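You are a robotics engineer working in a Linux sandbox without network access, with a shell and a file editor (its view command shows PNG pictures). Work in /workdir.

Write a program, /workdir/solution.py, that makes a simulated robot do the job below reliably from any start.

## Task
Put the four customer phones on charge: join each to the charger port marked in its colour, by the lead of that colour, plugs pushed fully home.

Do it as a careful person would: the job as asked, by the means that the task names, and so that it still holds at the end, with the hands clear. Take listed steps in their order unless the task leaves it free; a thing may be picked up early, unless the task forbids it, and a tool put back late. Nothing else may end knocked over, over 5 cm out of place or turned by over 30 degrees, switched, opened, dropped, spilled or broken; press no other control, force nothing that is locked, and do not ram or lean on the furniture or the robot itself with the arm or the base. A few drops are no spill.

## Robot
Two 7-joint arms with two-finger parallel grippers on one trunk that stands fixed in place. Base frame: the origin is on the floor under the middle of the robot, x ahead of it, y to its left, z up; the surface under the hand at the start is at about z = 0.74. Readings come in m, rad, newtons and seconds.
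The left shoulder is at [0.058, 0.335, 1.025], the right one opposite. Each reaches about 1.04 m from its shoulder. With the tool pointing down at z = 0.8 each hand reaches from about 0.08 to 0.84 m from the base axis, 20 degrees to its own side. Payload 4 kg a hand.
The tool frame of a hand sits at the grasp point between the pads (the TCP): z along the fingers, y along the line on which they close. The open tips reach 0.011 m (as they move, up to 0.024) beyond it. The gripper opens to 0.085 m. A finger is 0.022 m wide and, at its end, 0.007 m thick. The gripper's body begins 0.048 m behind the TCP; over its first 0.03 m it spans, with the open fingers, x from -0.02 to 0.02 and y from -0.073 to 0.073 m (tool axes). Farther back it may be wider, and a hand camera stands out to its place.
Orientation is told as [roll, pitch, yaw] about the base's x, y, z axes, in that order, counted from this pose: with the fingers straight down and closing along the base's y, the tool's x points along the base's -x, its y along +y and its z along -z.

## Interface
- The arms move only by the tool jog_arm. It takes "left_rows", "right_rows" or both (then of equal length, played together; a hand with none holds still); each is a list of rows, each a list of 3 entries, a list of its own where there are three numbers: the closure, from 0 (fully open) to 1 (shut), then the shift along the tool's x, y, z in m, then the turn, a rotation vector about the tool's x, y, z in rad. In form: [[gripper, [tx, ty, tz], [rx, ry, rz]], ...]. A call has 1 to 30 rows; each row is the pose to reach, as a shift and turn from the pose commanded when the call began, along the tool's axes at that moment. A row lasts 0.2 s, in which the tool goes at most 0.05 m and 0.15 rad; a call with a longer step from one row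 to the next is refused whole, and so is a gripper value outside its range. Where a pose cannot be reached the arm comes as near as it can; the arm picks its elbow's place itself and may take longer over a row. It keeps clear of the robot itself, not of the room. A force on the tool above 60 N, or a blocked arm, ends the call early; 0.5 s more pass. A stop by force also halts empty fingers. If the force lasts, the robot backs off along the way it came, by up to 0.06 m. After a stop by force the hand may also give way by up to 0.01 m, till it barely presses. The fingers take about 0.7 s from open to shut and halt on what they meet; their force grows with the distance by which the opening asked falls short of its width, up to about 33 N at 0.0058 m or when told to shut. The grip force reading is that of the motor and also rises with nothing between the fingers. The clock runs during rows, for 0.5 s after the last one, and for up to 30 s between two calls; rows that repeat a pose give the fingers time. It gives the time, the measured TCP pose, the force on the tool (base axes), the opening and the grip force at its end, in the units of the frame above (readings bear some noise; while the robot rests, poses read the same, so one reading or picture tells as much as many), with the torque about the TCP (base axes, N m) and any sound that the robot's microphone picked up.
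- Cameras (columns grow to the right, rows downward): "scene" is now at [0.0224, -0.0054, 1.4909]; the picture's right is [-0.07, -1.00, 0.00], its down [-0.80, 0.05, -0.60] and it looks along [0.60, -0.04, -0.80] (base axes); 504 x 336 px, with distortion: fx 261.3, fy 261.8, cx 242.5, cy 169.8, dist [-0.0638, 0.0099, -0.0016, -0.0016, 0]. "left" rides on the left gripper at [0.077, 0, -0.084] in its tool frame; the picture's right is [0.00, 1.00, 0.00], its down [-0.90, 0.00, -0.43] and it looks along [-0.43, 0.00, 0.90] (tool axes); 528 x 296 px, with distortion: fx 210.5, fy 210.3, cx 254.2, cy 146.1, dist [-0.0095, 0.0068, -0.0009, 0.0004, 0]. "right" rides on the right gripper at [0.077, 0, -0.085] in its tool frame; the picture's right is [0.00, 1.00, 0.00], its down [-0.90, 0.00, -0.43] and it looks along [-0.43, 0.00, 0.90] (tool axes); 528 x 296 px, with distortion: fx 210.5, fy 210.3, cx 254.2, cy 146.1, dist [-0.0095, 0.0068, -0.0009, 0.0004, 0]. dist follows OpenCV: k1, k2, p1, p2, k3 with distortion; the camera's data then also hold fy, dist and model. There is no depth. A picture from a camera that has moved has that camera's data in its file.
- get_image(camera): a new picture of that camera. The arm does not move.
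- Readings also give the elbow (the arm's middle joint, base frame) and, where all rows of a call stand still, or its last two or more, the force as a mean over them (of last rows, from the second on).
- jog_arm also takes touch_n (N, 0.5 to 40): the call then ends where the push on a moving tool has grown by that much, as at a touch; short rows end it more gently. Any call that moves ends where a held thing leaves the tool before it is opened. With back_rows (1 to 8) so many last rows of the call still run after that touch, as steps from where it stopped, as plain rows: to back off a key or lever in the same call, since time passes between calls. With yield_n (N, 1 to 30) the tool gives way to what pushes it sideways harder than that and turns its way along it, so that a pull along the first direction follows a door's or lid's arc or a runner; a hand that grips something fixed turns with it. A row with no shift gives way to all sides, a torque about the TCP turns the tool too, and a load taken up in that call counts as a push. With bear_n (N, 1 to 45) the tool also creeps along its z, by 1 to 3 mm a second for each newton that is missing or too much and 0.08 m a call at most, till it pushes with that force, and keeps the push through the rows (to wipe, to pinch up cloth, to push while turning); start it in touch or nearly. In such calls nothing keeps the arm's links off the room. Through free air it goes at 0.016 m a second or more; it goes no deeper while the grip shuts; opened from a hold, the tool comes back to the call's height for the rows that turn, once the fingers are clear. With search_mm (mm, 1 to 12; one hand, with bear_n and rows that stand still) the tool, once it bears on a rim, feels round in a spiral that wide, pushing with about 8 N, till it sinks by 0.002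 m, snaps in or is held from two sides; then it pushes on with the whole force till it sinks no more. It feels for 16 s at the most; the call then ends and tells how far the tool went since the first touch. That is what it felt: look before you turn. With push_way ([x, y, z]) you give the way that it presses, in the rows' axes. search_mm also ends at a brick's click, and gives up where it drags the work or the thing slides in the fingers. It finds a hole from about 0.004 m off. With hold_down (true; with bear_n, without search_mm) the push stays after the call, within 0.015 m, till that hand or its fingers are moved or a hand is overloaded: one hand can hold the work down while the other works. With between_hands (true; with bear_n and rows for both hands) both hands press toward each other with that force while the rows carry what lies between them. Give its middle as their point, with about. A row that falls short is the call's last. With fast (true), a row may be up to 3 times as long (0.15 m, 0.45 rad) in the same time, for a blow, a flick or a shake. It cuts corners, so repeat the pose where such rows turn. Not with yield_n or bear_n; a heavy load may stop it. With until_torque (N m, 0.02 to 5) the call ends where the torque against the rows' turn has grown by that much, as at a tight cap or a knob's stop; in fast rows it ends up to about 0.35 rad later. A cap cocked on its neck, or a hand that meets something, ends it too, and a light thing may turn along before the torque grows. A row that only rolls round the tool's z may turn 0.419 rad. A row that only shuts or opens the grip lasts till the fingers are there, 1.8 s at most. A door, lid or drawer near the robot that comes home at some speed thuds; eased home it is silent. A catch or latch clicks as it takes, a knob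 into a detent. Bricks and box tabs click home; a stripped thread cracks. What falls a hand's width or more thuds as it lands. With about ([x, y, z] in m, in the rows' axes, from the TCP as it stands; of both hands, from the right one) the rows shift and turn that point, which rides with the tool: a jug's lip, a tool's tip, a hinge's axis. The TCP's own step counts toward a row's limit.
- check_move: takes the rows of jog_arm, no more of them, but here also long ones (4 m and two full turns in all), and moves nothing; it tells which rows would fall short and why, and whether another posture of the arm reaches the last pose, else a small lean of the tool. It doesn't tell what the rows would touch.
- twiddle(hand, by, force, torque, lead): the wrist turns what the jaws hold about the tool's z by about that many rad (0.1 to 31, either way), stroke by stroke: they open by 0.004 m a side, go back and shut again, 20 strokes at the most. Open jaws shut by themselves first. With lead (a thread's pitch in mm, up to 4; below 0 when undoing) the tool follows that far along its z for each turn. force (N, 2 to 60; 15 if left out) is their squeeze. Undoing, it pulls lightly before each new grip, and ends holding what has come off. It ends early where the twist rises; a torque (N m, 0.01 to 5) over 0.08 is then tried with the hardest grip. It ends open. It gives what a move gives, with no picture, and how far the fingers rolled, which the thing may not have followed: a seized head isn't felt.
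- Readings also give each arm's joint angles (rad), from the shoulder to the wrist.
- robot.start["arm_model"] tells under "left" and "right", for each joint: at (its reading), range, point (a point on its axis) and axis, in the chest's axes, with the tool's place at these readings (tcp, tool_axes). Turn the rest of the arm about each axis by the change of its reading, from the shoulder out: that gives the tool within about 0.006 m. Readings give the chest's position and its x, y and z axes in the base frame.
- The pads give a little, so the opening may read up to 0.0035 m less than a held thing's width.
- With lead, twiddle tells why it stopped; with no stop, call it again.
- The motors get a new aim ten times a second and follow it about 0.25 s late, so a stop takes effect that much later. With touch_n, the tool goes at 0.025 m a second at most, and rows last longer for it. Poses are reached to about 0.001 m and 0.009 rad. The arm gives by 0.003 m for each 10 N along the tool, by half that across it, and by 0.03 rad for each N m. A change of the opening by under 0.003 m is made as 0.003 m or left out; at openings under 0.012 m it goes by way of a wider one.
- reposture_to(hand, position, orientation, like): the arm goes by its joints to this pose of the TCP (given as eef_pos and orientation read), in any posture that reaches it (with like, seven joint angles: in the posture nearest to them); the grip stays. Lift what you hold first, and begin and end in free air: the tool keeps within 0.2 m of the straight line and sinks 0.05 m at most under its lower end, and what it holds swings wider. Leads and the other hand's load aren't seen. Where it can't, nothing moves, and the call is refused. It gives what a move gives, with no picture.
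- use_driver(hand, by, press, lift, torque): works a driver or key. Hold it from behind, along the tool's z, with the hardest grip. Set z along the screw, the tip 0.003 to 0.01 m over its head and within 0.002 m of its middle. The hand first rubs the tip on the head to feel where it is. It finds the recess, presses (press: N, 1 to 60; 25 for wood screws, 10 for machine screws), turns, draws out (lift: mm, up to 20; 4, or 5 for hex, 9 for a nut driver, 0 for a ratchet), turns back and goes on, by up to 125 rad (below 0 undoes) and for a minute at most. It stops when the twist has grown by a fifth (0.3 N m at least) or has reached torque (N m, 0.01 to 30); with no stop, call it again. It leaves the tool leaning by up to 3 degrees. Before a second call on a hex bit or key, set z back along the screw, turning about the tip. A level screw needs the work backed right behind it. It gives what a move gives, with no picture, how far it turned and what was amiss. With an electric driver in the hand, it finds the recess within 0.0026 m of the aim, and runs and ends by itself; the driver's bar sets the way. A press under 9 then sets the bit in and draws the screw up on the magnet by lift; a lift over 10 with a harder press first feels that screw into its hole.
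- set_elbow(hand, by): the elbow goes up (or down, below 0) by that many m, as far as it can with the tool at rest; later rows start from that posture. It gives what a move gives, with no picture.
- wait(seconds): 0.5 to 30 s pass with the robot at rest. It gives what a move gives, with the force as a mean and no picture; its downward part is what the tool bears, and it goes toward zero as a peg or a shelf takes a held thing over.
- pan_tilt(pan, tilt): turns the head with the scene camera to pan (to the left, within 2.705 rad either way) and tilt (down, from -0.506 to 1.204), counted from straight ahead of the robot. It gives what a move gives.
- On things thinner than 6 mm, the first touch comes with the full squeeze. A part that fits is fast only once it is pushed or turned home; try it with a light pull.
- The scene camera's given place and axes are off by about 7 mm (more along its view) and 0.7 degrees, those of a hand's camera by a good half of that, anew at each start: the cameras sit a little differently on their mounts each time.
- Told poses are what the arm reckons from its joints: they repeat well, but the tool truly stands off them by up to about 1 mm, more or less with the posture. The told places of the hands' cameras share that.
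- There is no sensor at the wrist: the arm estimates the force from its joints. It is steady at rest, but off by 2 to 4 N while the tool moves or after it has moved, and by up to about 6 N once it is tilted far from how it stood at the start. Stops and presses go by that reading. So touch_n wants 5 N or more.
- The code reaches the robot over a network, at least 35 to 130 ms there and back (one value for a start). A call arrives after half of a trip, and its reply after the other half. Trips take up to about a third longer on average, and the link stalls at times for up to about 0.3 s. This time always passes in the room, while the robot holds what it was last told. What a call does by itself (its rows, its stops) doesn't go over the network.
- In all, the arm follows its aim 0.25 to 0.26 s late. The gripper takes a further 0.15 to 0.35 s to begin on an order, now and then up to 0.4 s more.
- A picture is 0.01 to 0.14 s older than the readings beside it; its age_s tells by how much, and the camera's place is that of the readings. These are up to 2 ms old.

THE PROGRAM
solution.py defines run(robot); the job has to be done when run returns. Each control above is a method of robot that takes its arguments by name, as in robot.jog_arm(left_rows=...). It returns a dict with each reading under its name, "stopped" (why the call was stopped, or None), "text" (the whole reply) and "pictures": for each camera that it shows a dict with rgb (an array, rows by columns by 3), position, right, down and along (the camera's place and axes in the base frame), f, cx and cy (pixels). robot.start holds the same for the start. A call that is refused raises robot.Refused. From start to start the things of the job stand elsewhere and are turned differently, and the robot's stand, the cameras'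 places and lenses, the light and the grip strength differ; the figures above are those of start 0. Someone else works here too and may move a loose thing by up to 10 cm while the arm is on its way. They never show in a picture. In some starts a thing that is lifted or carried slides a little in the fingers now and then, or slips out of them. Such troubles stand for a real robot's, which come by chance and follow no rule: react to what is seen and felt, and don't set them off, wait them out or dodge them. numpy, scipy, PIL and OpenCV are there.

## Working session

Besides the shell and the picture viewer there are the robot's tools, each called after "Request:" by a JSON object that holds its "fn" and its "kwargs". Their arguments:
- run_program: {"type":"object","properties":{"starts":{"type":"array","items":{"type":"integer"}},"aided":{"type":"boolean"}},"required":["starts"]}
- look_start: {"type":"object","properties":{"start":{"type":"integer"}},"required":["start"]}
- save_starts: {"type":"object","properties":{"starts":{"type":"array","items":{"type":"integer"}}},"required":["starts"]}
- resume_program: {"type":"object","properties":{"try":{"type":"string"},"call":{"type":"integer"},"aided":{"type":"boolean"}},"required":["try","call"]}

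Start 0 reads:
time_s: 0.0
left_eef_pos: [0.4795, 0.255, 1.0127]
left_orientation: [-0.002, 0.0, 0.002]
left_ft_force: [0.0, 0.0, 0.0]
left_ft_torque: [0.0, 0.0, 0.0]
left_finger_gap: 0.0852
left_grasp_force: 0.1
left_joint angles: [-0.421, 0.445, -0.88, 1.573, 0.351, 1.29, 2.632]
left_elbow: [0.2179, 0.409, 1.407]
right_eef_pos: [0.5008, -0.2125, 1.0361]
right_orientation: [0.002, -0.002, -0.005]
right_ft_force: [0.0, 0.0, 0.0]
right_ft_torque: [0.0, 0.0, 0.0]
right_finger_gap: 0.0852
right_grasp_force: 0.0
right_joint angles: [-0.363, 0.564, -1.059, 1.415, 0.489, 1.438, 2.447]
right_elbow: [0.2631, -0.4161, 1.383]
chest position: [0.0001, 0.0001, 1.025]
chest axes: [[1.0, 0.0004, 0.0], [-0.0004, 1.0, 0.0], [0.0, 0.0, 1.0]]
head pan, tilt: [-0.068, 0.932]
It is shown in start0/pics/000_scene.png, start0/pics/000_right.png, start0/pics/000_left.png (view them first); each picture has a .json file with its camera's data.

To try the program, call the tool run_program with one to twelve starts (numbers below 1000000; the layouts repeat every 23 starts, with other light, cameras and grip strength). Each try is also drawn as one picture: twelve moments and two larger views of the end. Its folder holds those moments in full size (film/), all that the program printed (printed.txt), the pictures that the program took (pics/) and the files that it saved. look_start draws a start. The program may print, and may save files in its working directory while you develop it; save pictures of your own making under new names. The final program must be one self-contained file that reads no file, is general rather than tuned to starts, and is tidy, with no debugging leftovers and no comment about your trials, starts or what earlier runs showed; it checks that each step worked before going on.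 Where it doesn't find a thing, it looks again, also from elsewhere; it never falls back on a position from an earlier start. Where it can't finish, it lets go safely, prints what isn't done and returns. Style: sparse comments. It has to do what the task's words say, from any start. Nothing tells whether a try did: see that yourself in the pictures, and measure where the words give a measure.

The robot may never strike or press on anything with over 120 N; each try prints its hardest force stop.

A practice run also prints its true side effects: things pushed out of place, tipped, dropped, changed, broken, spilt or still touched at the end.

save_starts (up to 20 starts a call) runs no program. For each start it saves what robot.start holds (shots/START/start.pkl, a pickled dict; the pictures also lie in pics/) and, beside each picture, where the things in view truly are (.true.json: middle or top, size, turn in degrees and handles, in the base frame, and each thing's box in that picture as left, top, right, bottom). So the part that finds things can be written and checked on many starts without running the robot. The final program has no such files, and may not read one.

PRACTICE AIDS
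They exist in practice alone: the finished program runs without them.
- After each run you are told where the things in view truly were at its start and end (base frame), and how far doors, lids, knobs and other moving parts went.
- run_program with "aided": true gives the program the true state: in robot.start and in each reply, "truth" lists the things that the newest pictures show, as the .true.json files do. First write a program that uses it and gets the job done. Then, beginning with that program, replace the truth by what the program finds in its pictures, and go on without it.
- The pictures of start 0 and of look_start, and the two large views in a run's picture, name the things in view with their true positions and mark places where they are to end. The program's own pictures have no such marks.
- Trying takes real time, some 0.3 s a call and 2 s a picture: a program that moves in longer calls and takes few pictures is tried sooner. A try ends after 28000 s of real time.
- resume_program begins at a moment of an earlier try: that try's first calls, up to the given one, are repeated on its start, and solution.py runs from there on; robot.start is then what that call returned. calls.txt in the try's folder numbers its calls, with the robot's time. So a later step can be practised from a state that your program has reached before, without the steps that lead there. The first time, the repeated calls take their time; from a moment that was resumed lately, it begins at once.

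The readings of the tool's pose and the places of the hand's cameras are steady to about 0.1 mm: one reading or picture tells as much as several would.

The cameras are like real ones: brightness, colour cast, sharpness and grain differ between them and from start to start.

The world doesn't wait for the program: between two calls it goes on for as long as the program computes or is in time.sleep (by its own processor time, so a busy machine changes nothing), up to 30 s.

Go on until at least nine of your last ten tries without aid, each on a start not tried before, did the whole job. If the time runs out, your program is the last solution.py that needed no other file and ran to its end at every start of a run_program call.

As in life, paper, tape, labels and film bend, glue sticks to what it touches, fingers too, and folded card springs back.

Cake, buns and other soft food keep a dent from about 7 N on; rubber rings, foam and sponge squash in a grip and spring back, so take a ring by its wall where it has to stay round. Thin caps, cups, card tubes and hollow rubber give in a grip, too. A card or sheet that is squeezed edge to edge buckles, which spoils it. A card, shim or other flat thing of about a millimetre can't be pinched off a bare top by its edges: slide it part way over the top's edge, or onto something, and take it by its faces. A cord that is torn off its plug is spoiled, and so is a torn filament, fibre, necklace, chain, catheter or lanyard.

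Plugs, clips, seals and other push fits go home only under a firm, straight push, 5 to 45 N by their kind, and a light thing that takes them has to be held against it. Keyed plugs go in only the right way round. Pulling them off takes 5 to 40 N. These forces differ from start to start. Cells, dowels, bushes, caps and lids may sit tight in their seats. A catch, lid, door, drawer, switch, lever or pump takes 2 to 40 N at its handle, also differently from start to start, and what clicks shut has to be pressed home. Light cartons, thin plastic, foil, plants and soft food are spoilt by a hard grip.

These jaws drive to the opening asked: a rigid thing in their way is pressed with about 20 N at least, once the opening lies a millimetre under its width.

```bash
cd /workdir; ls -laR . | head -50; for f in start0/pics/*.json; do echo $f; cat $f; echo; done; python3 -c "import sys, numpy, scipy, cv2, PIL; print(sys.version, numpy.__version__, scipy.__version__, cv2.__version__)"; nproc; free -g
```

```text
.:
total 16
drwxr-xr-x  4 agent agent 4096 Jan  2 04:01 .
drwxr-xr-x 22 root  root  4096 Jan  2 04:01 ..
drwxr-xr-x  2 agent agent 4096 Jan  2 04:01 pics
drwxr-xr-x  3 agent agent 4096 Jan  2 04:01 start0

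./pics:
total 8
drwxr-xr-x 2 agent agent 4096 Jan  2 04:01 .
drwxr-xr-x 4 agent agent 4096 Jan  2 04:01 ..

./start0:
total 12
drwxr-xr-x 3 agent agent 4096 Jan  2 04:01 .
drwxr-xr-x 4 agent agent 4096 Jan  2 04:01 ..
drwxr-xr-x 2 agent agent 4096 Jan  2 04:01 pics

./start0/pics:
total 808
drwxr-xr-x 2 agent agent   4096 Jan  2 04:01 .
drwxr-xr-x 3 agent agent   4096 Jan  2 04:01 ..
-rw-r--r-- 1 agent agent    276 Jan  1  1970 000_left.json
-rw-r--r-- 1 agent agent 269811 Jan  1  1970 000_left.png
-rw-r--r-- 1 agent agent    273 Jan  1  1970 000_right.json
-rw-r--r-- 1 agent agent 257015 Jan  1  1970 000_right.png
-rw-r--r-- 1 agent agent    280 Jan  1  1970 000_scene.json
-rw-r--r-- 1 agent agent 276978 Jan  1  1970 000_scene.png
start0/pics/000_left.json
{"position": [0.4025, 0.2563, 1.0972], "right": [-0.0019, 1.0, -0.0034], "down": [0.9028, 0.0031, 0.4302], "along": [0.4302, -0.0022, -0.9028], "f": 210.5, "cx": 254.2, "cy": 146.1, "fy": 210.3, "dist": [-0.0095, 0.0068, -0.0009, 0.0004, 0], "model": "radial", "age_s": 0.044}
start0/pics/000_right.json
{"position": [0.4241, -0.212, 1.1215], "right": [0.0047, 1.0, 0.0015], "down": [0.902, -0.0048, 0.4316], "along": [0.4316, -0.0007, -0.902], "f": 210.5, "cx": 254.2, "cy": 146.1, "fy": 210.3, "dist": [-0.0095, 0.0068, -0.0009, 0.0004, 0], "model": "radial", "age_s": 0.037}
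start0/pics/000_scene.json
{"position": [0.0224, -0.0054, 1.4909], "right": [-0.0674, -0.9977, 0.0], "down": [-0.8008, 0.0541, -0.5965], "along": [0.5952, -0.0402, -0.8026], "f": 261.3, "cx": 242.5, "cy": 169.8, "fy": 261.8, "dist": [-0.0638, 0.0099, -0.0016, -0.0016, 0], "model": "radial", "age_s": 0.038}
3.13.15 (main, Aug  5 2026, 12:25:43) [GCC 15.3.0] 2.3.5 1.16.1 4.12.0
2
               total        used        free      shared  buff/cache   available
Mem:               3           0           3           0           0           3
Swap:              0           0           0
```

View /workdir/start0/pics/000_scene.png

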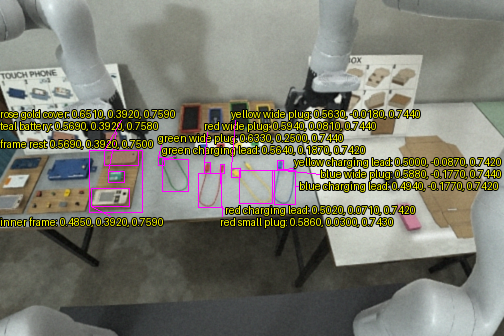

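View /workdir/start0/pics/000_right.png

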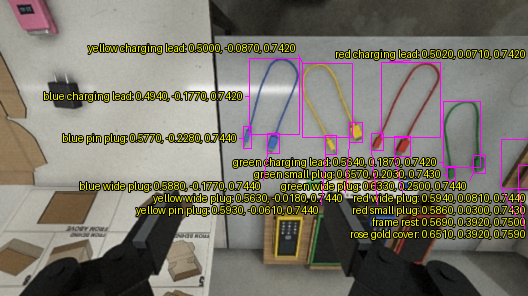

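View /workdir/start0/pics/000_left.png

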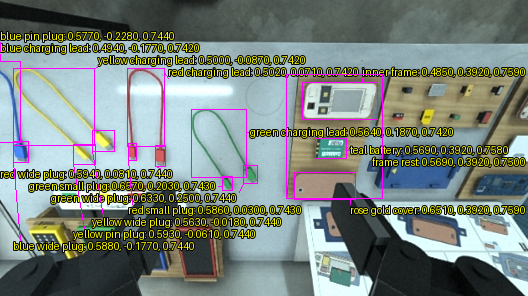

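Request:
{"fn": "save_starts", "kwargs": {"starts": [0,1,2,3,4,5,6,7]}}

```text
shots/0: start.pkl, pics/000_scene.true.json, pics/000_right.true.json, pics/000_left.true.json
shots/1: start.pkl, pics/000_scene.true.json, pics/000_right.true.json, pics/000_left.true.json
shots/2: start.pkl, pics/000_scene.true.json, pics/000_right.true.json, pics/000_left.true.json
shots/3: start.pkl, pics/000_scene.true.json, pics/000_right.true.json, pics/000_left.true.json
shots/4: start.pkl, pics/000_scene.true.json, pics/000_right.true.json, pics/000_left.true.json
shots/5: start.pkl, pics/000_scene.true.json, pics/000_right.true.json, pics/000_left.true.json
shots/6: start.pkl, pics/000_scene.true.json, pics/000_right.true.json, pics/000_left.true.json
shots/7: start.pkl, pics/000_scene.true.json, pics/000_right.true.json, pics/000_left.true.json
```

Request:
{"fn": "look_start", "kwargs": {"start": 1}}

```text
time_s: 0.0
left_eef_pos: [0.5153, 0.1744, 0.9988]
left_orientation: [0.0, 0.0, 0.004]
left_ft_force: [0.0, 0.0, 0.0]
left_ft_torque: [0.0, 0.0, 0.0]
left_finger_gap: 0.0853
left_grasp_force: 0.0
left_joint angles: [-0.042, 0.518, -0.602, 1.417, 0.295, 1.295, 2.56]
left_elbow: [0.265, 0.345, 1.392]
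right_eef_pos: [0.496, -0.2223, 0.9875]
right_orientation: [0.0, 0.0, 0.002]
right_ft_force: [0.0, 0.0, 0.0]
right_ft_torque: [0.0, 0.0, 0.0]
right_finger_gap: 0.0853
right_grasp_force: 0.1
right_joint angles: [-0.297, 0.517, -0.836, 1.552, 0.396, 1.253, 2.541]
right_elbow: [0.2529, -0.3969, 1.3931]
chest position: [-0.0, -0.0, 1.0248]
chest axes: [[1.0, 0.0004, 0.0], [-0.0004, 1.0, 0.0], [0.0, 0.0, 1.0]]
head pan, tilt: [-0.042, 0.942]
pictures: runs/002_start1/pics/000_scene.png, runs/002_start1/pics/000_right.png, runs/002_start1/pics/000_left.png
```

```bash
cd /workdir; ls shots/0 shots/0/pics; for c in scene left right; do cat shots/0/pics/000_$c.true.json; echo; done; python3 -c "
import pickle
d=pickle.load(open('shots/0/start.pkl','rb'))
for k,v in d.items():
    if k=='pictures':
        print({c:{kk:(vv if kk!='rgb' else vv.shape) for kk,vv in p.items()} for c,p in v.items()})
    else: print(k,':',v)
"
```

```text
shots/0:
pics
start.pkl

shots/0/pics:
000_left.json
000_left.png
000_left.true.json
000_right.json
000_right.png
000_right.true.json
000_scene.json
000_scene.png
000_scene.true.json
{"time_s": 0.0, "things": [{"name": "green charging lead", "centre": [0.564, 0.187, 0.742], "corners": [[0.507, 0.182, 0.742], [0.521, 0.15, 0.742], [0.642, 0.196, 0.743], [0.616, 0.241, 0.744]], "top_z": 0.744, "box": [162, 159, 188, 191]}, {"name": "green wide plug", "centre": [0.633, 0.25, 0.744], "size": [0.016, 0.008, 0.043], "yaw": -64.0, "tilt": 90, "foot_top_z": [0.74, 0.748], "box": [158, 157, 164, 165]}, {"name": "green small plug", "centre": [0.657, 0.203, 0.743], "size": [0.012, 0.007, 0.036], "yaw": -64.0, "tilt": 90, "foot_top_z": [0.74, 0.747]}, {"name": "red charging lead", "centre": [0.502, 0.071, 0.742], "corners": [[0.444, 0.066, 0.742], [0.57, 0.033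, 0.743], [0.575, 0.085, 0.744], [0.456, 0.102, 0.742]], "top_z": 0.744, "box": [198, 173, 221, 207]}, {"name": "red wide plug", "centre": [0.594, 0.081, 0.744], "size": [0.016, 0.008, 0.043], "yaw": -100.0, "tilt": 90, "foot_top_z": [0.74, 0.748], "box": [204, 162, 210, 173]}, {"name": "red small plug", "centre": [0.586, 0.03, 0.743], "size": [0.012, 0.007, 0.036], "yaw": -100.0, "tilt": 90, "foot_top_z": [0.74, 0.747], "box": [220, 164, 224, 173]}, {"name": "yellow charging lead", "centre": [0.5, -0.087, 0.742], "corners": [[0.444, -0.099, 0.742], [0.462, -0.128, 0.742], [0.575, -0.072, 0.744], [0.546, -0.028, 0.744]], "top_z": 0.744, "box": [239, 170, 272, 203]}, {"name": "yellow wide plug", "centre": [0.563, -0.018, 0.744], "size": [0.016, 0.008, 0.043], "yaw": -59.0, "tilt": 90, "foot_top_z": [0.74, 0.748], "box": [231, 168, 240, 177]}, {"name": "yellow pin plug", "centre": [0.593, -0.061, 0.744], "size": [0.009, 0.009, 0.046], "yaw": -59.0, "tilt": 90, "foot_top_z": [0.74, 0.749]}, {"name": "blue charging lead", "centre": [0.494, -0.177, 0.742], "corners": [[0.438, -0.177, 0.742], [0.557, -0.222, 0.744], [0.569, -0.171, 0.744], [0.456, -0.14, 0.742]], "top_z": 0.744, "box": [274, 170, 295, 204]}, {"name": "blue wide plug", "centre": [0.588, -0.177, 0.744], "size": [0.016, 0.008, 0.043], "yaw": -106.0, "tilt": 90, "foot_top_z": [0.74, 0.748], "box": [277, 160, 283, 170]}, {"name": "blue pin plug", "centre": [0.577, -0.228, 0.744], "size": [0.009, 0.009, 0.046], "yaw": -106.0, "tilt": 90, "foot_top_z": [0.74, 0.749]}, {"name": "inner frame", "centre": [0.485, 0.392, 0.759], "size": [0.112, 0.058, 0.007], "yaw": -90.0, "tilt": 0, "foot_top_z": [0.756, 0.763], "box": [91, 188, 129, 206]}, {"name": "teal battery", "centre": [0.569, 0.392, 0.758], "size": [0.049, 0.038,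 0.005], "yaw": -90.0, "tilt": 0, "foot_top_z": [0.756, 0.761], "box": [108, 171, 124, 182]}, {"name": "frame rest", "centre": [0.569, 0.392, 0.75], "size": [0.132, 0.244, 0.02], "yaw": -90.0, "tilt": 0, "foot_top_z": [0.74, 0.76], "box": [89, 150, 142, 212]}, {"name": "rose gold cover", "centre": [0.651, 0.392, 0.759], "size": [0.112, 0.058, 0.005], "yaw": -90.0, "tilt": 0, "foot_top_z": [0.756, 0.761], "box": [104, 150, 138, 165]}]}
{"time_s": 0.0, "things": [{"name": "green charging lead", "centre": [0.564, 0.187, 0.742], "corners": [[0.507, 0.182, 0.742], [0.521, 0.15, 0.742], [0.642, 0.196, 0.743], [0.616, 0.241, 0.744]], "top_z": 0.744, "box": [191, 109, 246, 177]}, {"name": "green wide plug", "centre": [0.633, 0.25, 0.744], "size": [0.016, 0.008, 0.043], "yaw": -64.0, "tilt": 90, "foot_top_z": [0.74, 0.748], "box": [243, 165, 257, 183]}, {"name": "green small plug", "centre": [0.657, 0.203, 0.743], "size": [0.012, 0.007, 0.036], "yaw": -64.0, "tilt": 90, "foot_top_z": [0.74, 0.747], "box": [222, 176, 232, 190]}, {"name": "red charging lead", "centre": [0.502, 0.071, 0.742], "corners": [[0.444, 0.066, 0.742], [0.57, 0.033, 0.743], [0.575, 0.085, 0.744], [0.456, 0.102, 0.742]], "top_z": 0.744, "box": [127, 68, 164, 146]}, {"name": "red wide plug", "centre": [0.594, 0.081, 0.744], "size": [0.016, 0.008, 0.043], "yaw": -100.0, "tilt": 90, "foot_top_z": [0.74, 0.748], "box": [155, 145, 165, 166]}, {"name": "red small plug", "centre": [0.586, 0.03, 0.743], "size": [0.012, 0.007, 0.036], "yaw": -100.0, "tilt": 90, "foot_top_z": [0.74, 0.747], "box": [128, 143, 136, 160]}, {"name": "yellow charging lead", "centre": [0.5, -0.087, 0.742], "corners": [[0.444, -0.099, 0.742], [0.462, -0.128, 0.742], [0.575, -0.072, 0.744], [0.546, -0.028, 0.744]], "top_z": 0.744, "box": [13,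 68, 94, 145]}, {"name": "yellow wide plug", "centre": [0.563, -0.018, 0.744], "size": [0.016, 0.008, 0.043], "yaw": -59.0, "tilt": 90, "foot_top_z": [0.74, 0.748], "box": [92, 130, 114, 151]}, {"name": "yellow pin plug", "centre": [0.593, -0.061, 0.744], "size": [0.009, 0.009, 0.046], "yaw": -59.0, "tilt": 90, "foot_top_z": [0.74, 0.749], "box": [73, 144, 95, 164]}, {"name": "blue charging lead", "centre": [0.494, -0.177, 0.742], "corners": [[0.438, -0.177, 0.742], [0.557, -0.222, 0.744], [0.569, -0.171, 0.744], [0.456, -0.14, 0.742]], "top_z": 0.744, "box": [-22, 61, 20, 142]}, {"name": "blue wide plug", "centre": [0.588, -0.177, 0.744], "size": [0.016, 0.008, 0.043], "yaw": -106.0, "tilt": 90, "foot_top_z": [0.74, 0.748], "box": [13, 141, 28, 162]}, {"name": "blue pin plug", "centre": [0.577, -0.228, 0.744], "size": [0.009, 0.009, 0.046], "yaw": -106.0, "tilt": 90, "foot_top_z": [0.74, 0.749], "box": [-18, 134, -5, 157]}, {"name": "inner frame", "centre": [0.485, 0.392, 0.759], "size": [0.112, 0.058, 0.007], "yaw": -90.0, "tilt": 0, "foot_top_z": [0.756, 0.763], "box": [302, 82, 377, 119]}, {"name": "teal battery", "centre": [0.569, 0.392, 0.758], "size": [0.049, 0.038, 0.005], "yaw": -90.0, "tilt": 0, "foot_top_z": [0.756, 0.761], "box": [315, 138, 346, 158]}, {"name": "frame rest", "centre": [0.569, 0.392, 0.75], "size": [0.132, 0.244, 0.02], "yaw": -90.0, "tilt": 0, "foot_top_z": [0.74, 0.76], "box": [286, 74, 382, 198]}, {"name": "rose gold cover", "centre": [0.651, 0.392, 0.759], "size": [0.112, 0.058, 0.005], "yaw": -90.0, "tilt": 0, "foot_top_z": [0.756, 0.761], "box": [294, 172, 355, 199]}]}
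{"time_s": 0.0, "things": [{"name": "green charging lead", "centre": [0.564, 0.187, 0.742], "corners": [[0.507, 0.182, 0.742], [0.521, 0.15, 0.742], [0.642, 0.196, 0.743], [0.616, 0.241, 0.744]], "top_z": 0.744, "box": [443, 101, 480, 167]}, {"name": "green wide plug", "centre": [0.633, 0.25, 0.744], "size": [0.016, 0.008, 0.043], "yaw": -64.0, "tilt": 90, "foot_top_z": [0.74, 0.748], "box": [473, 155, 485, 173]}, {"name": "green small plug", "centre": [0.657, 0.203, 0.743], "size": [0.012, 0.007, 0.036], "yaw": -64.0, "tilt": 90, "foot_top_z": [0.74, 0.747], "box": [447, 166, 455, 180]}, {"name": "red charging lead", "centre": [0.502, 0.071, 0.742], "corners": [[0.444, 0.066, 0.742], [0.57, 0.033, 0.743], [0.575, 0.085, 0.744], [0.456, 0.102, 0.742]], "top_z": 0.744, "box": [381, 62, 440, 137]}, {"name": "red wide plug", "centre": [0.594, 0.081, 0.744], "size": [0.016, 0.008, 0.043], "yaw": -100.0, "tilt": 90, "foot_top_z": [0.74, 0.748], "box": [394, 136, 410, 156]}, {"name": "red small plug", "centre": [0.586, 0.03, 0.743], "size": [0.012, 0.007, 0.036], "yaw": -100.0, "tilt": 90, "foot_top_z": [0.74, 0.747], "box": [371, 133, 383, 150]}, {"name": "yellow charging lead", "centre": [0.5, -0.087, 0.742], "corners": [[0.444, -0.099, 0.742], [0.462, -0.128, 0.742], [0.575, -0.072, 0.744], [0.546, -0.028, 0.744]], "top_z": 0.744, "box": [302, 63, 352, 137]}, {"name": "yellow wide plug", "centre": [0.563, -0.018, 0.744], "size": [0.016, 0.008, 0.043], "yaw": -59.0, "tilt": 90, "foot_top_z": [0.74, 0.748], "box": [349, 122, 362, 142]}, {"name": "yellow pin plug", "centre": [0.593, -0.061, 0.744], "size": [0.009, 0.009, 0.046], "yaw": -59.0, "tilt": 90, "foot_top_z": [0.74, 0.749], "box": [325, 135, 336, 154]}, {"name": "blue charging lead", "centre": [0.494, -0.177, 0.742],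 "corners": [[0.438, -0.177, 0.742], [0.557, -0.222, 0.744], [0.569, -0.171, 0.744], [0.456, -0.14, 0.742]], "top_z": 0.744, "box": [249, 58, 299, 134]}, {"name": "blue wide plug", "centre": [0.588, -0.177, 0.744], "size": [0.016, 0.008, 0.043], "yaw": -106.0, "tilt": 90, "foot_top_z": [0.74, 0.748], "box": [267, 133, 279, 153]}, {"name": "blue pin plug", "centre": [0.577, -0.228, 0.744], "size": [0.009, 0.009, 0.046], "yaw": -106.0, "tilt": 90, "foot_top_z": [0.74, 0.749], "box": [243, 126, 251, 148]}, {"name": "inner frame", "centre": [0.485, 0.392, 0.759], "size": [0.112, 0.058, 0.007], "yaw": -90.0, "tilt": 0, "foot_top_z": [0.756, 0.763]}, {"name": "teal battery", "centre": [0.569, 0.392, 0.758], "size": [0.049, 0.038, 0.005], "yaw": -90.0, "tilt": 0, "foot_top_z": [0.756, 0.761]}, {"name": "frame rest", "centre": [0.569, 0.392, 0.75], "size": [0.132, 0.244, 0.02], "yaw": -90.0, "tilt": 0, "foot_top_z": [0.74, 0.76], "box": [501, 139, 531, 188]}, {"name": "rose gold cover", "centre": [0.651, 0.392, 0.759], "size": [0.112, 0.058, 0.005], "yaw": -90.0, "tilt": 0, "foot_top_z": [0.756, 0.761], "box": [518, 165, 531, 188]}]}
stopped : None
text : time_s: 0.0
left_eef_pos: [0.4795, 0.255, 1.0127]
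left_orientation: [-0.002, 0.0, 0.002]
left_ft_force: [0.0, 0.0, 0.0]
left_ft_torque: [0.0, 0.0, 0.0]
left_finger_gap: 0.0852
left_grasp_force: 0.1
left_joint angles: [-0.421, 0.445, -0.88, 1.573, 0.351, 1.29, 2.632]
left_elbow: [0.2179, 0.409, 1.407]
right_eef_pos: [0.5008, -0.2125, 1.0361]
right_orientation: [0.002, -0.002, -0.005]
right_ft_force: [0.0, 0.0, 0.0]
right_ft_torque: [0.0, 0.0, 0.0]
right_finger_gap: 0.0852
right_grasp_force: 0.0
right_joint angles: [-0.363, 0.564, -1.059, 1.415, 0.489, 1.438, 2.447]
right_elbow: [0.2631, -0.4161, 1.383]
chest position: [0.0001, 0.0001, 1.025]
chest axes: [[1.0, 0.0004, 0.0], [-0.0004, 1.0, 0.0], [0.0, 0.0, 1.0]]
head pan, tilt: [-0.068, 0.932]
time_s : 0.0
left_eef_pos : [0.4795, 0.255, 1.0127]
left_orientation : [-0.002, 0.0, 0.002]
left_ft_force : [0.0, 0.0, 0.0]
left_ft_torque : [0.0, 0.0, 0.0]
left_finger_gap : 0.0852
left_grasp_force : 0.1
left_joint angles : [-0.421, 0.445, -0.88, 1.573, 0.351, 1.29, 2.632]
left_elbow : [0.2179, 0.409, 1.407]
right_eef_pos : [0.5008, -0.2125, 1.0361]
right_orientation : [0.002, -0.002, -0.005]
right_ft_force : [0.0, 0.0, 0.0]
right_ft_torque : [0.0, 0.0, 0.0]
right_finger_gap : 0.0852
right_grasp_force : 0.0
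right_joint angles : [-0.363, 0.564, -1.059, 1.415, 0.489, 1.438, 2.447]
right_elbow : [0.2631, -0.4161, 1.383]
chest position : [0.0001, 0.0001, 1.025]
chest axes : [[1.0, 0.0004, 0.0], [-0.0004, 1.0, 0.0], [0.0, 0.0, 1.0]]
head pan, tilt : [-0.068, 0.932]
{'scene': {'position': array([ 0.0224, -0.0054,  1.4909]), 'right': array([-0.0674, -0.9977,  0.    ]), 'down': array([-0.8008,  0.0541, -0.5965]), 'along': array([ 0.5952, -0.0402, -0.8026]), 'f': 261.3, 'cx': 242.5, 'cy': 169.8, 'fy': 261.8, 'dist': array([-0.0638,  0.0099, -0.0016, -0.0016,  0.    ]), 'model': 'radial', 'age_s': 0.038, 'rgb': (336, 504, 3)}, 'right': {'position': array([ 0.4241, -0.212 ,  1.1215]), 'right': array([0.0047, 1.    , 0.0015]), 'down': array([ 0.902 , -0.0048,  0.4316]), 'along': array([ 4.316e-01, -7.000e-04, -9.020e-01]), 'f': 210.5, 'cx': 254.2, 'cy': 146.1, 'fy': 210.3, 'dist': array([-0.0095,  0.0068, -0.0009,  0.0004,  0.    ]), 'model': 'radial', 'age_s': 0.037, 'rgb': (296, 528, 3)}, 'left': {'position': array([0.4025, 0.2563, 1.0972]), 'right': array([-0.0019,  1.    , -0.0034]), 'down': array([0.9028, 0.0031, 0.4302]), 'along': array([ 0.4302, -0.0022, -0.9028]), 'f': 210.5, 'cx': 254.2, 'cy': 146.1, 'fy': 210.3, 'dist': array([-0.0095,  0.0068, -0.0009,  0.0004,  0.    ]), 'model': 'radial', 'age_s': 0.044, 'rgb': (296, 528, 3)}}
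arm_model : {'left': {'at': [-0.4201, 0.44488, -0.88, 1.57184, 0.35029, 1.2905, 2.63143], 'range': [[-3.05433, 3.05433], [-2.19911, 2.19911], [-3.05433, 3.05433], [0.03491, 2.53073], [-3.05433, 3.05433], [-2.04204, 2.04204], [-3.05433, 3.05433]], 'point': [[0.06, 0.33, -0.1284], [0.0578, 0.3349, 0.0], [0.1379, 0.3776, 0.1899], [0.2181, 0.4091, 0.3819], [0.3906, 0.3057, 0.3267], [0.4794, 0.2558, 0.2975], [0.4794, 0.2553, 0.1301]], 'axis': [[0.0, 0.0, -1.0], [-0.4078, 0.9131, 0.0], [0.3929, 0.1755, 0.9027], [0.3755, 0.8654, -0.3317], [0.839, -0.4695, -0.2751], [0.4878, 0.8729, -0.0019], [0.0004, -0.0024, -1.0]], 'slides': [False, False, False, False, False, False, False], 'tcp': [0.4795, 0.2549, -0.012], 'tool_axes': [[-1.0, -0.0006, -0.0004], [-0.0006, 1.0, -0.0024], [0.0004, -0.0024, -1.0]]}, 'right': {'at': [-0.36338, 0.56444, -1.05854, 1.41599, 0.48887, 1.4385, 2.4473], 'range': [[-3.05433, 3.05433], [-2.19911, 2.19911], [-3.05433, 3.05433], [0.03491, 2.53073], [-3.05433, 3.05433], [-2.04204, 2.04204], [-3.05433, 3.05433]], 'point': [[0.06, -0.33, -0.1284], [0.0581, -0.335, 0.0], [0.161, -0.381, 0.1777], [0.2629, -0.4164, 0.3585], [0.4192, -0.2804, 0.3346], [0.5002, -0.2135, 0.321], [0.5004, -0.213, 0.1535]], 'axis': [[0.0, 0.0, 1.0], [0.3554, 0.9347, 0.0], [-0.5, 0.1901, -0.8449], [-0.5142, 0.7199, 0.4663], [-0.7656, -0.6303, 0.1288], [-0.6355, 0.7721, 0.0007], [-0.002, -0.0025, 1.0]], 'slides': [False, False, False, False, False, False, False], 'tcp': [0.5007, -0.2126, 0.0115], 'tool_axes': [[-1.0, 0.0057, -0.002], [0.0056, 1.0, 0.0026], [0.002, 0.0025, -1.0]]}}
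```

View /workdir/runs/002_start1/pics/000_scene.png

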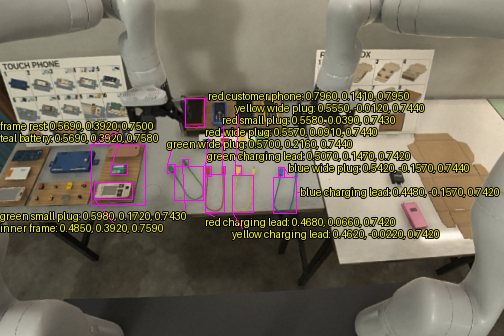

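```bash
cd /workdir; mkdir -p v; cat > tools.py <<'E'
import cv2, numpy as np, pickle, json, glob
def up(im, s, interp=cv2.INTER_CUBIC): return cv2.resize(im,None,fx=s,fy=s,interpolation=interp)
E
python3 -c "
from tools import *
rows=[]
for s in range(8):
    im=cv2.imread(f'shots/{s}/pics/000_scene.png')
    rows.append(up(im[85:215,140:330],4))
g=np.vstack([np.hstack(rows[i:i+2]) for i in range(0,4,2)])
cv2.imwrite('v/a.png',g)
g=np.vstack([np.hstack(rows[i:i+2]) for i in range(4,8,2)])
cv2.imwrite('v/b.png',g)
for s in range(8):
    seen={}
    for c in ['scene','left','right']:
        for t in json.load(open(f'shots/{s}/pics/000_{c}.true.json'))['things']:
            seen[t['name']]=t
    print(s)
    for n,t in seen.items():
        if 'lead' in n or n in ('inner frame','teal battery','frame rest','rose gold cover'): continue
        print('  ',n,{k:v for k,v in t.items() if k not in('name','box')})
"
```

```text
0
   green wide plug {'centre': [0.633, 0.25, 0.744], 'size': [0.016, 0.008, 0.043], 'yaw': -64.0, 'tilt': 90, 'foot_top_z': [0.74, 0.748]}
   green small plug {'centre': [0.657, 0.203, 0.743], 'size': [0.012, 0.007, 0.036], 'yaw': -64.0, 'tilt': 90, 'foot_top_z': [0.74, 0.747]}
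   red wide plug {'centre': [0.594, 0.081, 0.744], 'size': [0.016, 0.008, 0.043], 'yaw': -100.0, 'tilt': 90, 'foot_top_z': [0.74, 0.748]}
   red small plug {'centre': [0.586, 0.03, 0.743], 'size': [0.012, 0.007, 0.036], 'yaw': -100.0, 'tilt': 90, 'foot_top_z': [0.74, 0.747]}
   yellow wide plug {'centre': [0.563, -0.018, 0.744], 'size': [0.016, 0.008, 0.043], 'yaw': -59.0, 'tilt': 90, 'foot_top_z': [0.74, 0.748]}
   yellow pin plug {'centre': [0.593, -0.061, 0.744], 'size': [0.009, 0.009, 0.046], 'yaw': -59.0, 'tilt': 90, 'foot_top_z': [0.74, 0.749]}
   blue wide plug {'centre': [0.588, -0.177, 0.744], 'size': [0.016, 0.008, 0.043], 'yaw': -106.0, 'tilt': 90, 'foot_top_z': [0.74, 0.748]}
   blue pin plug {'centre': [0.577, -0.228, 0.744], 'size': [0.009, 0.009, 0.046], 'yaw': -106.0, 'tilt': 90, 'foot_top_z': [0.74, 0.749]}
1
   green wide plug {'centre': [0.57, 0.216, 0.744], 'size': [0.016, 0.008, 0.043], 'yaw': -58.0, 'tilt': 90, 'foot_top_z': [0.74, 0.748]}
   green small plug {'centre': [0.598, 0.172, 0.743], 'size': [0.012, 0.007, 0.036], 'yaw': -58.0, 'tilt': 90, 'foot_top_z': [0.74, 0.747]}
   red wide plug {'centre': [0.557, 0.091, 0.744], 'size': [0.016, 0.008, 0.043], 'yaw': -91.0, 'tilt': 90, 'foot_top_z': [0.74, 0.748]}
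   red small plug {'centre': [0.558, 0.039, 0.743], 'size': [0.012, 0.007, 0.036], 'yaw': -91.0, 'tilt': 90, 'foot_top_z': [0.74, 0.747]}
   yellow wide plug {'centre': [0.555, -0.012, 0.744], 'size': [0.016, 0.008, 0.043], 'yaw': -100.0, 'tilt': 90, 'foot_top_z': [0.74, 0.748]}
   yellow pin plug {'centre': [0.549, -0.064, 0.744], 'size': [0.009, 0.009, 0.046], 'yaw': -100.0, 'tilt': 90, 'foot_top_z': [0.74, 0.749]}
   blue wide plug {'centre': [0.542, -0.157, 0.744], 'size': [0.016, 0.008, 0.043], 'yaw': -106.0, 'tilt': 90, 'foot_top_z': [0.74, 0.748]}
   blue pin plug {'centre': [0.531, -0.208, 0.744], 'size': [0.009, 0.009, 0.046], 'yaw': -106.0, 'tilt': 90, 'foot_top_z': [0.74, 0.749]}
   red customer phone {'centre': [0.796, 0.141, 0.795], 'size': [0.07, 0.146, 0.01], 'yaw': -90.0, 'tilt': 0, 'foot_top_z': [0.79, 0.799]}
2
   green wide plug {'centre': [0.645, 0.215, 0.744], 'size': [0.016, 0.008, 0.043], 'yaw': -112.0, 'tilt': 90, 'foot_top_z': [0.74, 0.748]}
   green small plug {'centre': [0.626, 0.166, 0.743], 'size': [0.012, 0.007, 0.036], 'yaw': -112.0, 'tilt': 90, 'foot_top_z': [0.74, 0.747]}
   red wide plug {'centre': [0.588, 0.107, 0.744], 'size': [0.016, 0.008, 0.043], 'yaw': -81.0, 'tilt': 90, 'foot_top_z': [0.74, 0.748]}
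   red small plug {'centre': [0.597, 0.056, 0.743], 'size': [0.012, 0.007, 0.036], 'yaw': -81.0, 'tilt': 90, 'foot_top_z': [0.74, 0.747]}
   yellow wide plug {'centre': [0.596, -0.008, 0.744], 'size': [0.016, 0.008, 0.043], 'yaw': -85.0, 'tilt': 90, 'foot_top_z': [0.74, 0.748]}
   yellow pin plug {'centre': [0.604, -0.06, 0.744], 'size': [0.009, 0.009, 0.046], 'yaw': -85.0, 'tilt': 90, 'foot_top_z': [0.74, 0.749]}
   blue wide plug {'centre': [0.595, -0.157, 0.744], 'size': [0.016, 0.008, 0.043], 'yaw': -72.0, 'tilt': 90, 'foot_top_z': [0.74, 0.748]}
   blue pin plug {'centre': [0.615, -0.205, 0.744], 'size': [0.009, 0.009, 0.046], 'yaw': -72.0, 'tilt': 90, 'foot_top_z': [0.74, 0.749]}
3
   green wide plug {'centre': [0.594, 0.17, 0.744], 'size': [0.016, 0.008, 0.043], 'yaw': -114.0, 'tilt': 90, 'foot_top_z': [0.74, 0.748]}
   green small plug {'centre': [0.574, 0.122, 0.743], 'size': [0.012, 0.007, 0.036], 'yaw': -114.0, 'tilt': 90, 'foot_top_z': [0.74, 0.747]}
   red wide plug {'centre': [0.575, 0.065, 0.744], 'size': [0.016, 0.008, 0.043], 'yaw': -78.0, 'tilt': 90, 'foot_top_z': [0.74, 0.748]}
   red small plug {'centre': [0.586, 0.015, 0.743], 'size': [0.012, 0.007, 0.036], 'yaw': -78.0, 'tilt': 90, 'foot_top_z': [0.74, 0.747]}
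   yellow wide plug {'centre': [0.563, -0.054, 0.744], 'size': [0.016, 0.008, 0.043], 'yaw': -77.0, 'tilt': 90, 'foot_top_z': [0.74, 0.748]}
   yellow pin plug {'centre': [0.56, -0.087, 0.744], 'size': [0.009, 0.009, 0.046], 'yaw': -72.0, 'tilt': 90, 'foot_top_z': [0.74, 0.749]}
   blue wide plug {'centre': [0.617, -0.14, 0.744], 'size': [0.016, 0.008, 0.043], 'yaw': -88.0, 'tilt': 90, 'foot_top_z': [0.74, 0.748]}
   blue pin plug {'centre': [0.621, -0.191, 0.744], 'size': [0.009, 0.009, 0.046], 'yaw': -92.0, 'tilt': 90, 'foot_top_z': [0.74, 0.749]}
   red customer phone {'centre': [0.796, 0.141, 0.795], 'size': [0.07, 0.146, 0.01], 'yaw': -90.0, 'tilt': 0, 'foot_top_z': [0.79, 0.799]}
4
   green wide plug {'centre': [0.671, 0.178, 0.744], 'size': [0.016, 0.008, 0.043], 'yaw': -69.0, 'tilt': 90, 'foot_top_z': [0.74, 0.748]}
   green small plug {'centre': [0.69, 0.129, 0.743], 'size': [0.012, 0.007, 0.036], 'yaw': -69.0, 'tilt': 90, 'foot_top_z': [0.74, 0.747]}
   red wide plug {'centre': [0.6, 0.022, 0.744], 'size': [0.016, 0.008, 0.043], 'yaw': -57.0, 'tilt': 90, 'foot_top_z': [0.74, 0.748]}
   red small plug {'centre': [0.629, -0.021, 0.743], 'size': [0.012, 0.007, 0.036], 'yaw': -57.0, 'tilt': 90, 'foot_top_z': [0.74, 0.747]}
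   yellow wide plug {'centre': [0.59, -0.068, 0.745], 'size': [0.016, 0.008, 0.043], 'yaw': -98.0, 'tilt': 88, 'foot_top_z': [0.74, 0.75]}
   yellow pin plug {'centre': [0.587, -0.121, 0.744], 'size': [0.009, 0.009, 0.046], 'yaw': -98.0, 'tilt': 90, 'foot_top_z': [0.74, 0.749]}
   blue wide plug {'centre': [0.625, -0.221, 0.744], 'size': [0.016, 0.008, 0.043], 'yaw': -102.0, 'tilt': 90, 'foot_top_z': [0.74, 0.748]}
   blue pin plug {'centre': [0.617, -0.272, 0.744], 'size': [0.009, 0.009, 0.046], 'yaw': -102.0, 'tilt': 90, 'foot_top_z': [0.74, 0.749]}
5
   green wide plug {'centre': [0.505, 0.06, 0.744], 'size': [0.016, 0.008, 0.043], 'yaw': -92.0, 'tilt': 90, 'foot_top_z': [0.74, 0.748]}
   green small plug {'centre': [0.503, 0.008, 0.743], 'size': [0.012, 0.007, 0.036], 'yaw': -92.0, 'tilt': 90, 'foot_top_z': [0.74, 0.747]}
   red wide plug {'centre': [0.596, 0.009, 0.744], 'size': [0.016, 0.008, 0.043], 'yaw': -64.0, 'tilt': 90, 'foot_top_z': [0.74, 0.748]}
   red small plug {'centre': [0.62, -0.037, 0.743], 'size': [0.012, 0.007, 0.036], 'yaw': -64.0, 'tilt': 90, 'foot_top_z': [0.74, 0.747]}
   yellow wide plug {'centre': [0.563, -0.123, 0.745], 'size': [0.016, 0.008, 0.043], 'yaw': -114.0, 'tilt': 89, 'foot_top_z': [0.74, 0.749]}
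   yellow pin plug {'centre': [0.544, -0.171, 0.744], 'size': [0.009, 0.009, 0.046], 'yaw': -115.0, 'tilt': 90, 'foot_top_z': [0.74, 0.749]}
   blue wide plug {'centre': [0.535, -0.211, 0.744], 'size': [0.016, 0.008, 0.043], 'yaw': -97.0, 'tilt': 90, 'foot_top_z': [0.74, 0.748]}
   blue pin plug {'centre': [0.532, -0.263, 0.744], 'size': [0.009, 0.009, 0.046], 'yaw': -97.0, 'tilt': 90, 'foot_top_z': [0.74, 0.749]}
   yellow customer phone {'centre': [0.783, -0.241, 0.798], 'size': [0.052, 0.12, 0.016], 'yaw': -90.0, 'tilt': 0, 'foot_top_z': [0.79, 0.806]}
   black charger {'centre': [0.487, -0.646, 0.751], 'size': [0.036, 0.06, 0.022], 'yaw': -96.0, 'tilt': 0, 'foot_top_z': [0.74, 0.762]}
6
   green wide plug {'centre': [0.587, 0.248, 0.744], 'size': [0.016, 0.008, 0.043], 'yaw': -61.0, 'tilt': 90, 'foot_top_z': [0.74, 0.748]}
   green small plug {'centre': [0.613, 0.203, 0.743], 'size': [0.012, 0.007, 0.036], 'yaw': -61.0, 'tilt': 90, 'foot_top_z': [0.74, 0.747]}
   red wide plug {'centre': [0.616, 0.101, 0.744], 'size': [0.016, 0.008, 0.043], 'yaw': -85.0, 'tilt': 90, 'foot_top_z': [0.74, 0.748]}
   red small plug {'centre': [0.621, 0.049, 0.743], 'size': [0.012, 0.007, 0.036], 'yaw': -85.0, 'tilt': 90, 'foot_top_z': [0.74, 0.747]}
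   yellow wide plug {'centre': [0.557, 0.016, 0.744], 'size': [0.016, 0.008, 0.043], 'yaw': -82.0, 'tilt': 90, 'foot_top_z': [0.74, 0.748]}
   yellow pin plug {'centre': [0.568, -0.035, 0.744], 'size': [0.009, 0.009, 0.046], 'yaw': -82.0, 'tilt': 90, 'foot_top_z': [0.74, 0.749]}
   blue wide plug {'centre': [0.566, -0.101, 0.744], 'size': [0.016, 0.008, 0.043], 'yaw': -59.0, 'tilt': 90, 'foot_top_z': [0.74, 0.748]}
   blue pin plug {'centre': [0.596, -0.144, 0.744], 'size': [0.009, 0.009, 0.046], 'yaw': -59.0, 'tilt': 90, 'foot_top_z': [0.74, 0.749]}
7
   green wide plug {'centre': [0.591, 0.224, 0.744], 'size': [0.016, 0.008, 0.043], 'yaw': -69.0, 'tilt': 90, 'foot_top_z': [0.74, 0.748]}
   green small plug {'centre': [0.61, 0.175, 0.743], 'size': [0.012, 0.007, 0.036], 'yaw': -69.0, 'tilt': 90, 'foot_top_z': [0.74, 0.747]}
   red wide plug {'centre': [0.563, 0.131, 0.745], 'size': [0.016, 0.008, 0.043], 'yaw': -92.0, 'tilt': 88, 'foot_top_z': [0.74, 0.75]}
   red small plug {'centre': [0.559, 0.08, 0.743], 'size': [0.012, 0.007, 0.036], 'yaw': -94.0, 'tilt': 90, 'foot_top_z': [0.74, 0.747]}
   yellow wide plug {'centre': [0.591, 0.032, 0.744], 'size': [0.016, 0.008, 0.043], 'yaw': -90.0, 'tilt': 90, 'foot_top_z': [0.74, 0.748]}
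   yellow pin plug {'centre': [0.594, -0.02, 0.744], 'size': [0.009, 0.009, 0.046], 'yaw': -90.0, 'tilt': 90, 'foot_top_z': [0.74, 0.749]}
   blue wide plug {'centre': [0.607, -0.134, 0.744], 'size': [0.016, 0.008, 0.043], 'yaw': -64.0, 'tilt': 90, 'foot_top_z': [0.74, 0.748]}
   blue pin plug {'centre': [0.633, -0.179, 0.744], 'size': [0.009, 0.009, 0.046], 'yaw': -64.0, 'tilt': 90, 'foot_top_z': [0.74, 0.749]}
```

View /workdir/v/a.png

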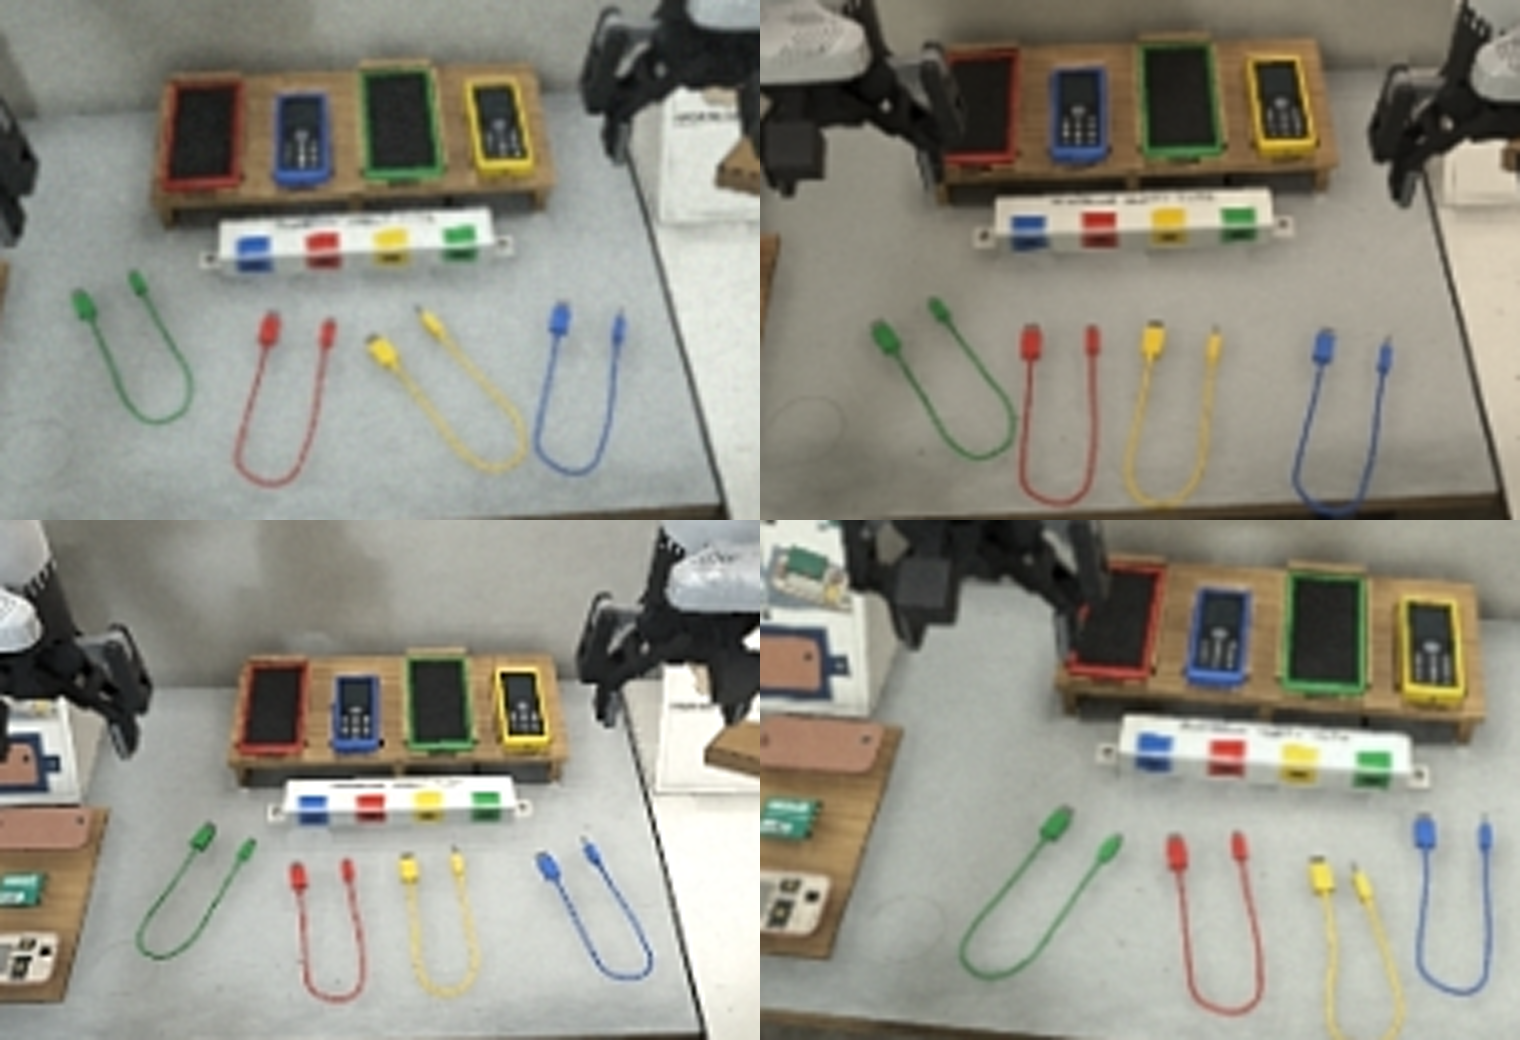

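Request:
{"fn": "save_starts", "kwargs": {"starts": [8,9,10,11,12,13,14,15,16,17,18,19,20,21,22]}}

```text
shots/8: start.pkl, pics/000_scene.true.json, pics/000_right.true.json, pics/000_left.true.json
shots/9: start.pkl, pics/000_scene.true.json, pics/000_right.true.json, pics/000_left.true.json
shots/10: start.pkl, pics/000_scene.true.json, pics/000_right.true.json, pics/000_left.true.json
shots/11: start.pkl, pics/000_scene.true.json, pics/000_right.true.json, pics/000_left.true.json
shots/12: start.pkl, pics/000_scene.true.json, pics/000_right.true.json, pics/000_left.true.json
shots/13: start.pkl, pics/000_scene.true.json, pics/000_right.true.json, pics/000_left.true.json
shots/14: start.pkl, pics/000_scene.true.json, pics/000_right.true.json, pics/000_left.true.json
shots/15: start.pkl, pics/000_scene.true.json, pics/000_right.true.json, pics/000_left.true.json
shots/16: start.pkl, pics/000_scene.true.json, pics/000_right.true.json, pics/000_left.true.json
shots/17: start.pkl, pics/000_scene.true.json, pics/000_right.true.json, pics/000_left.true.json
shots/18: start.pkl, pics/000_scene.true.json, pics/000_right.true.json, pics/000_left.true.json
shots/19: start.pkl, pics/000_scene.true.json, pics/000_right.true.json, pics/000_left.true.json
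shots/20: start.pkl, pics/000_scene.true.json, pics/000_right.true.json, pics/000_left.true.json
shots/21: start.pkl, pics/000_scene.true.json, pics/000_right.true.json, pics/000_left.true.json
shots/22: start.pkl, pics/000_scene.true.json, pics/000_right.true.json, pics/000_left.true.json
```

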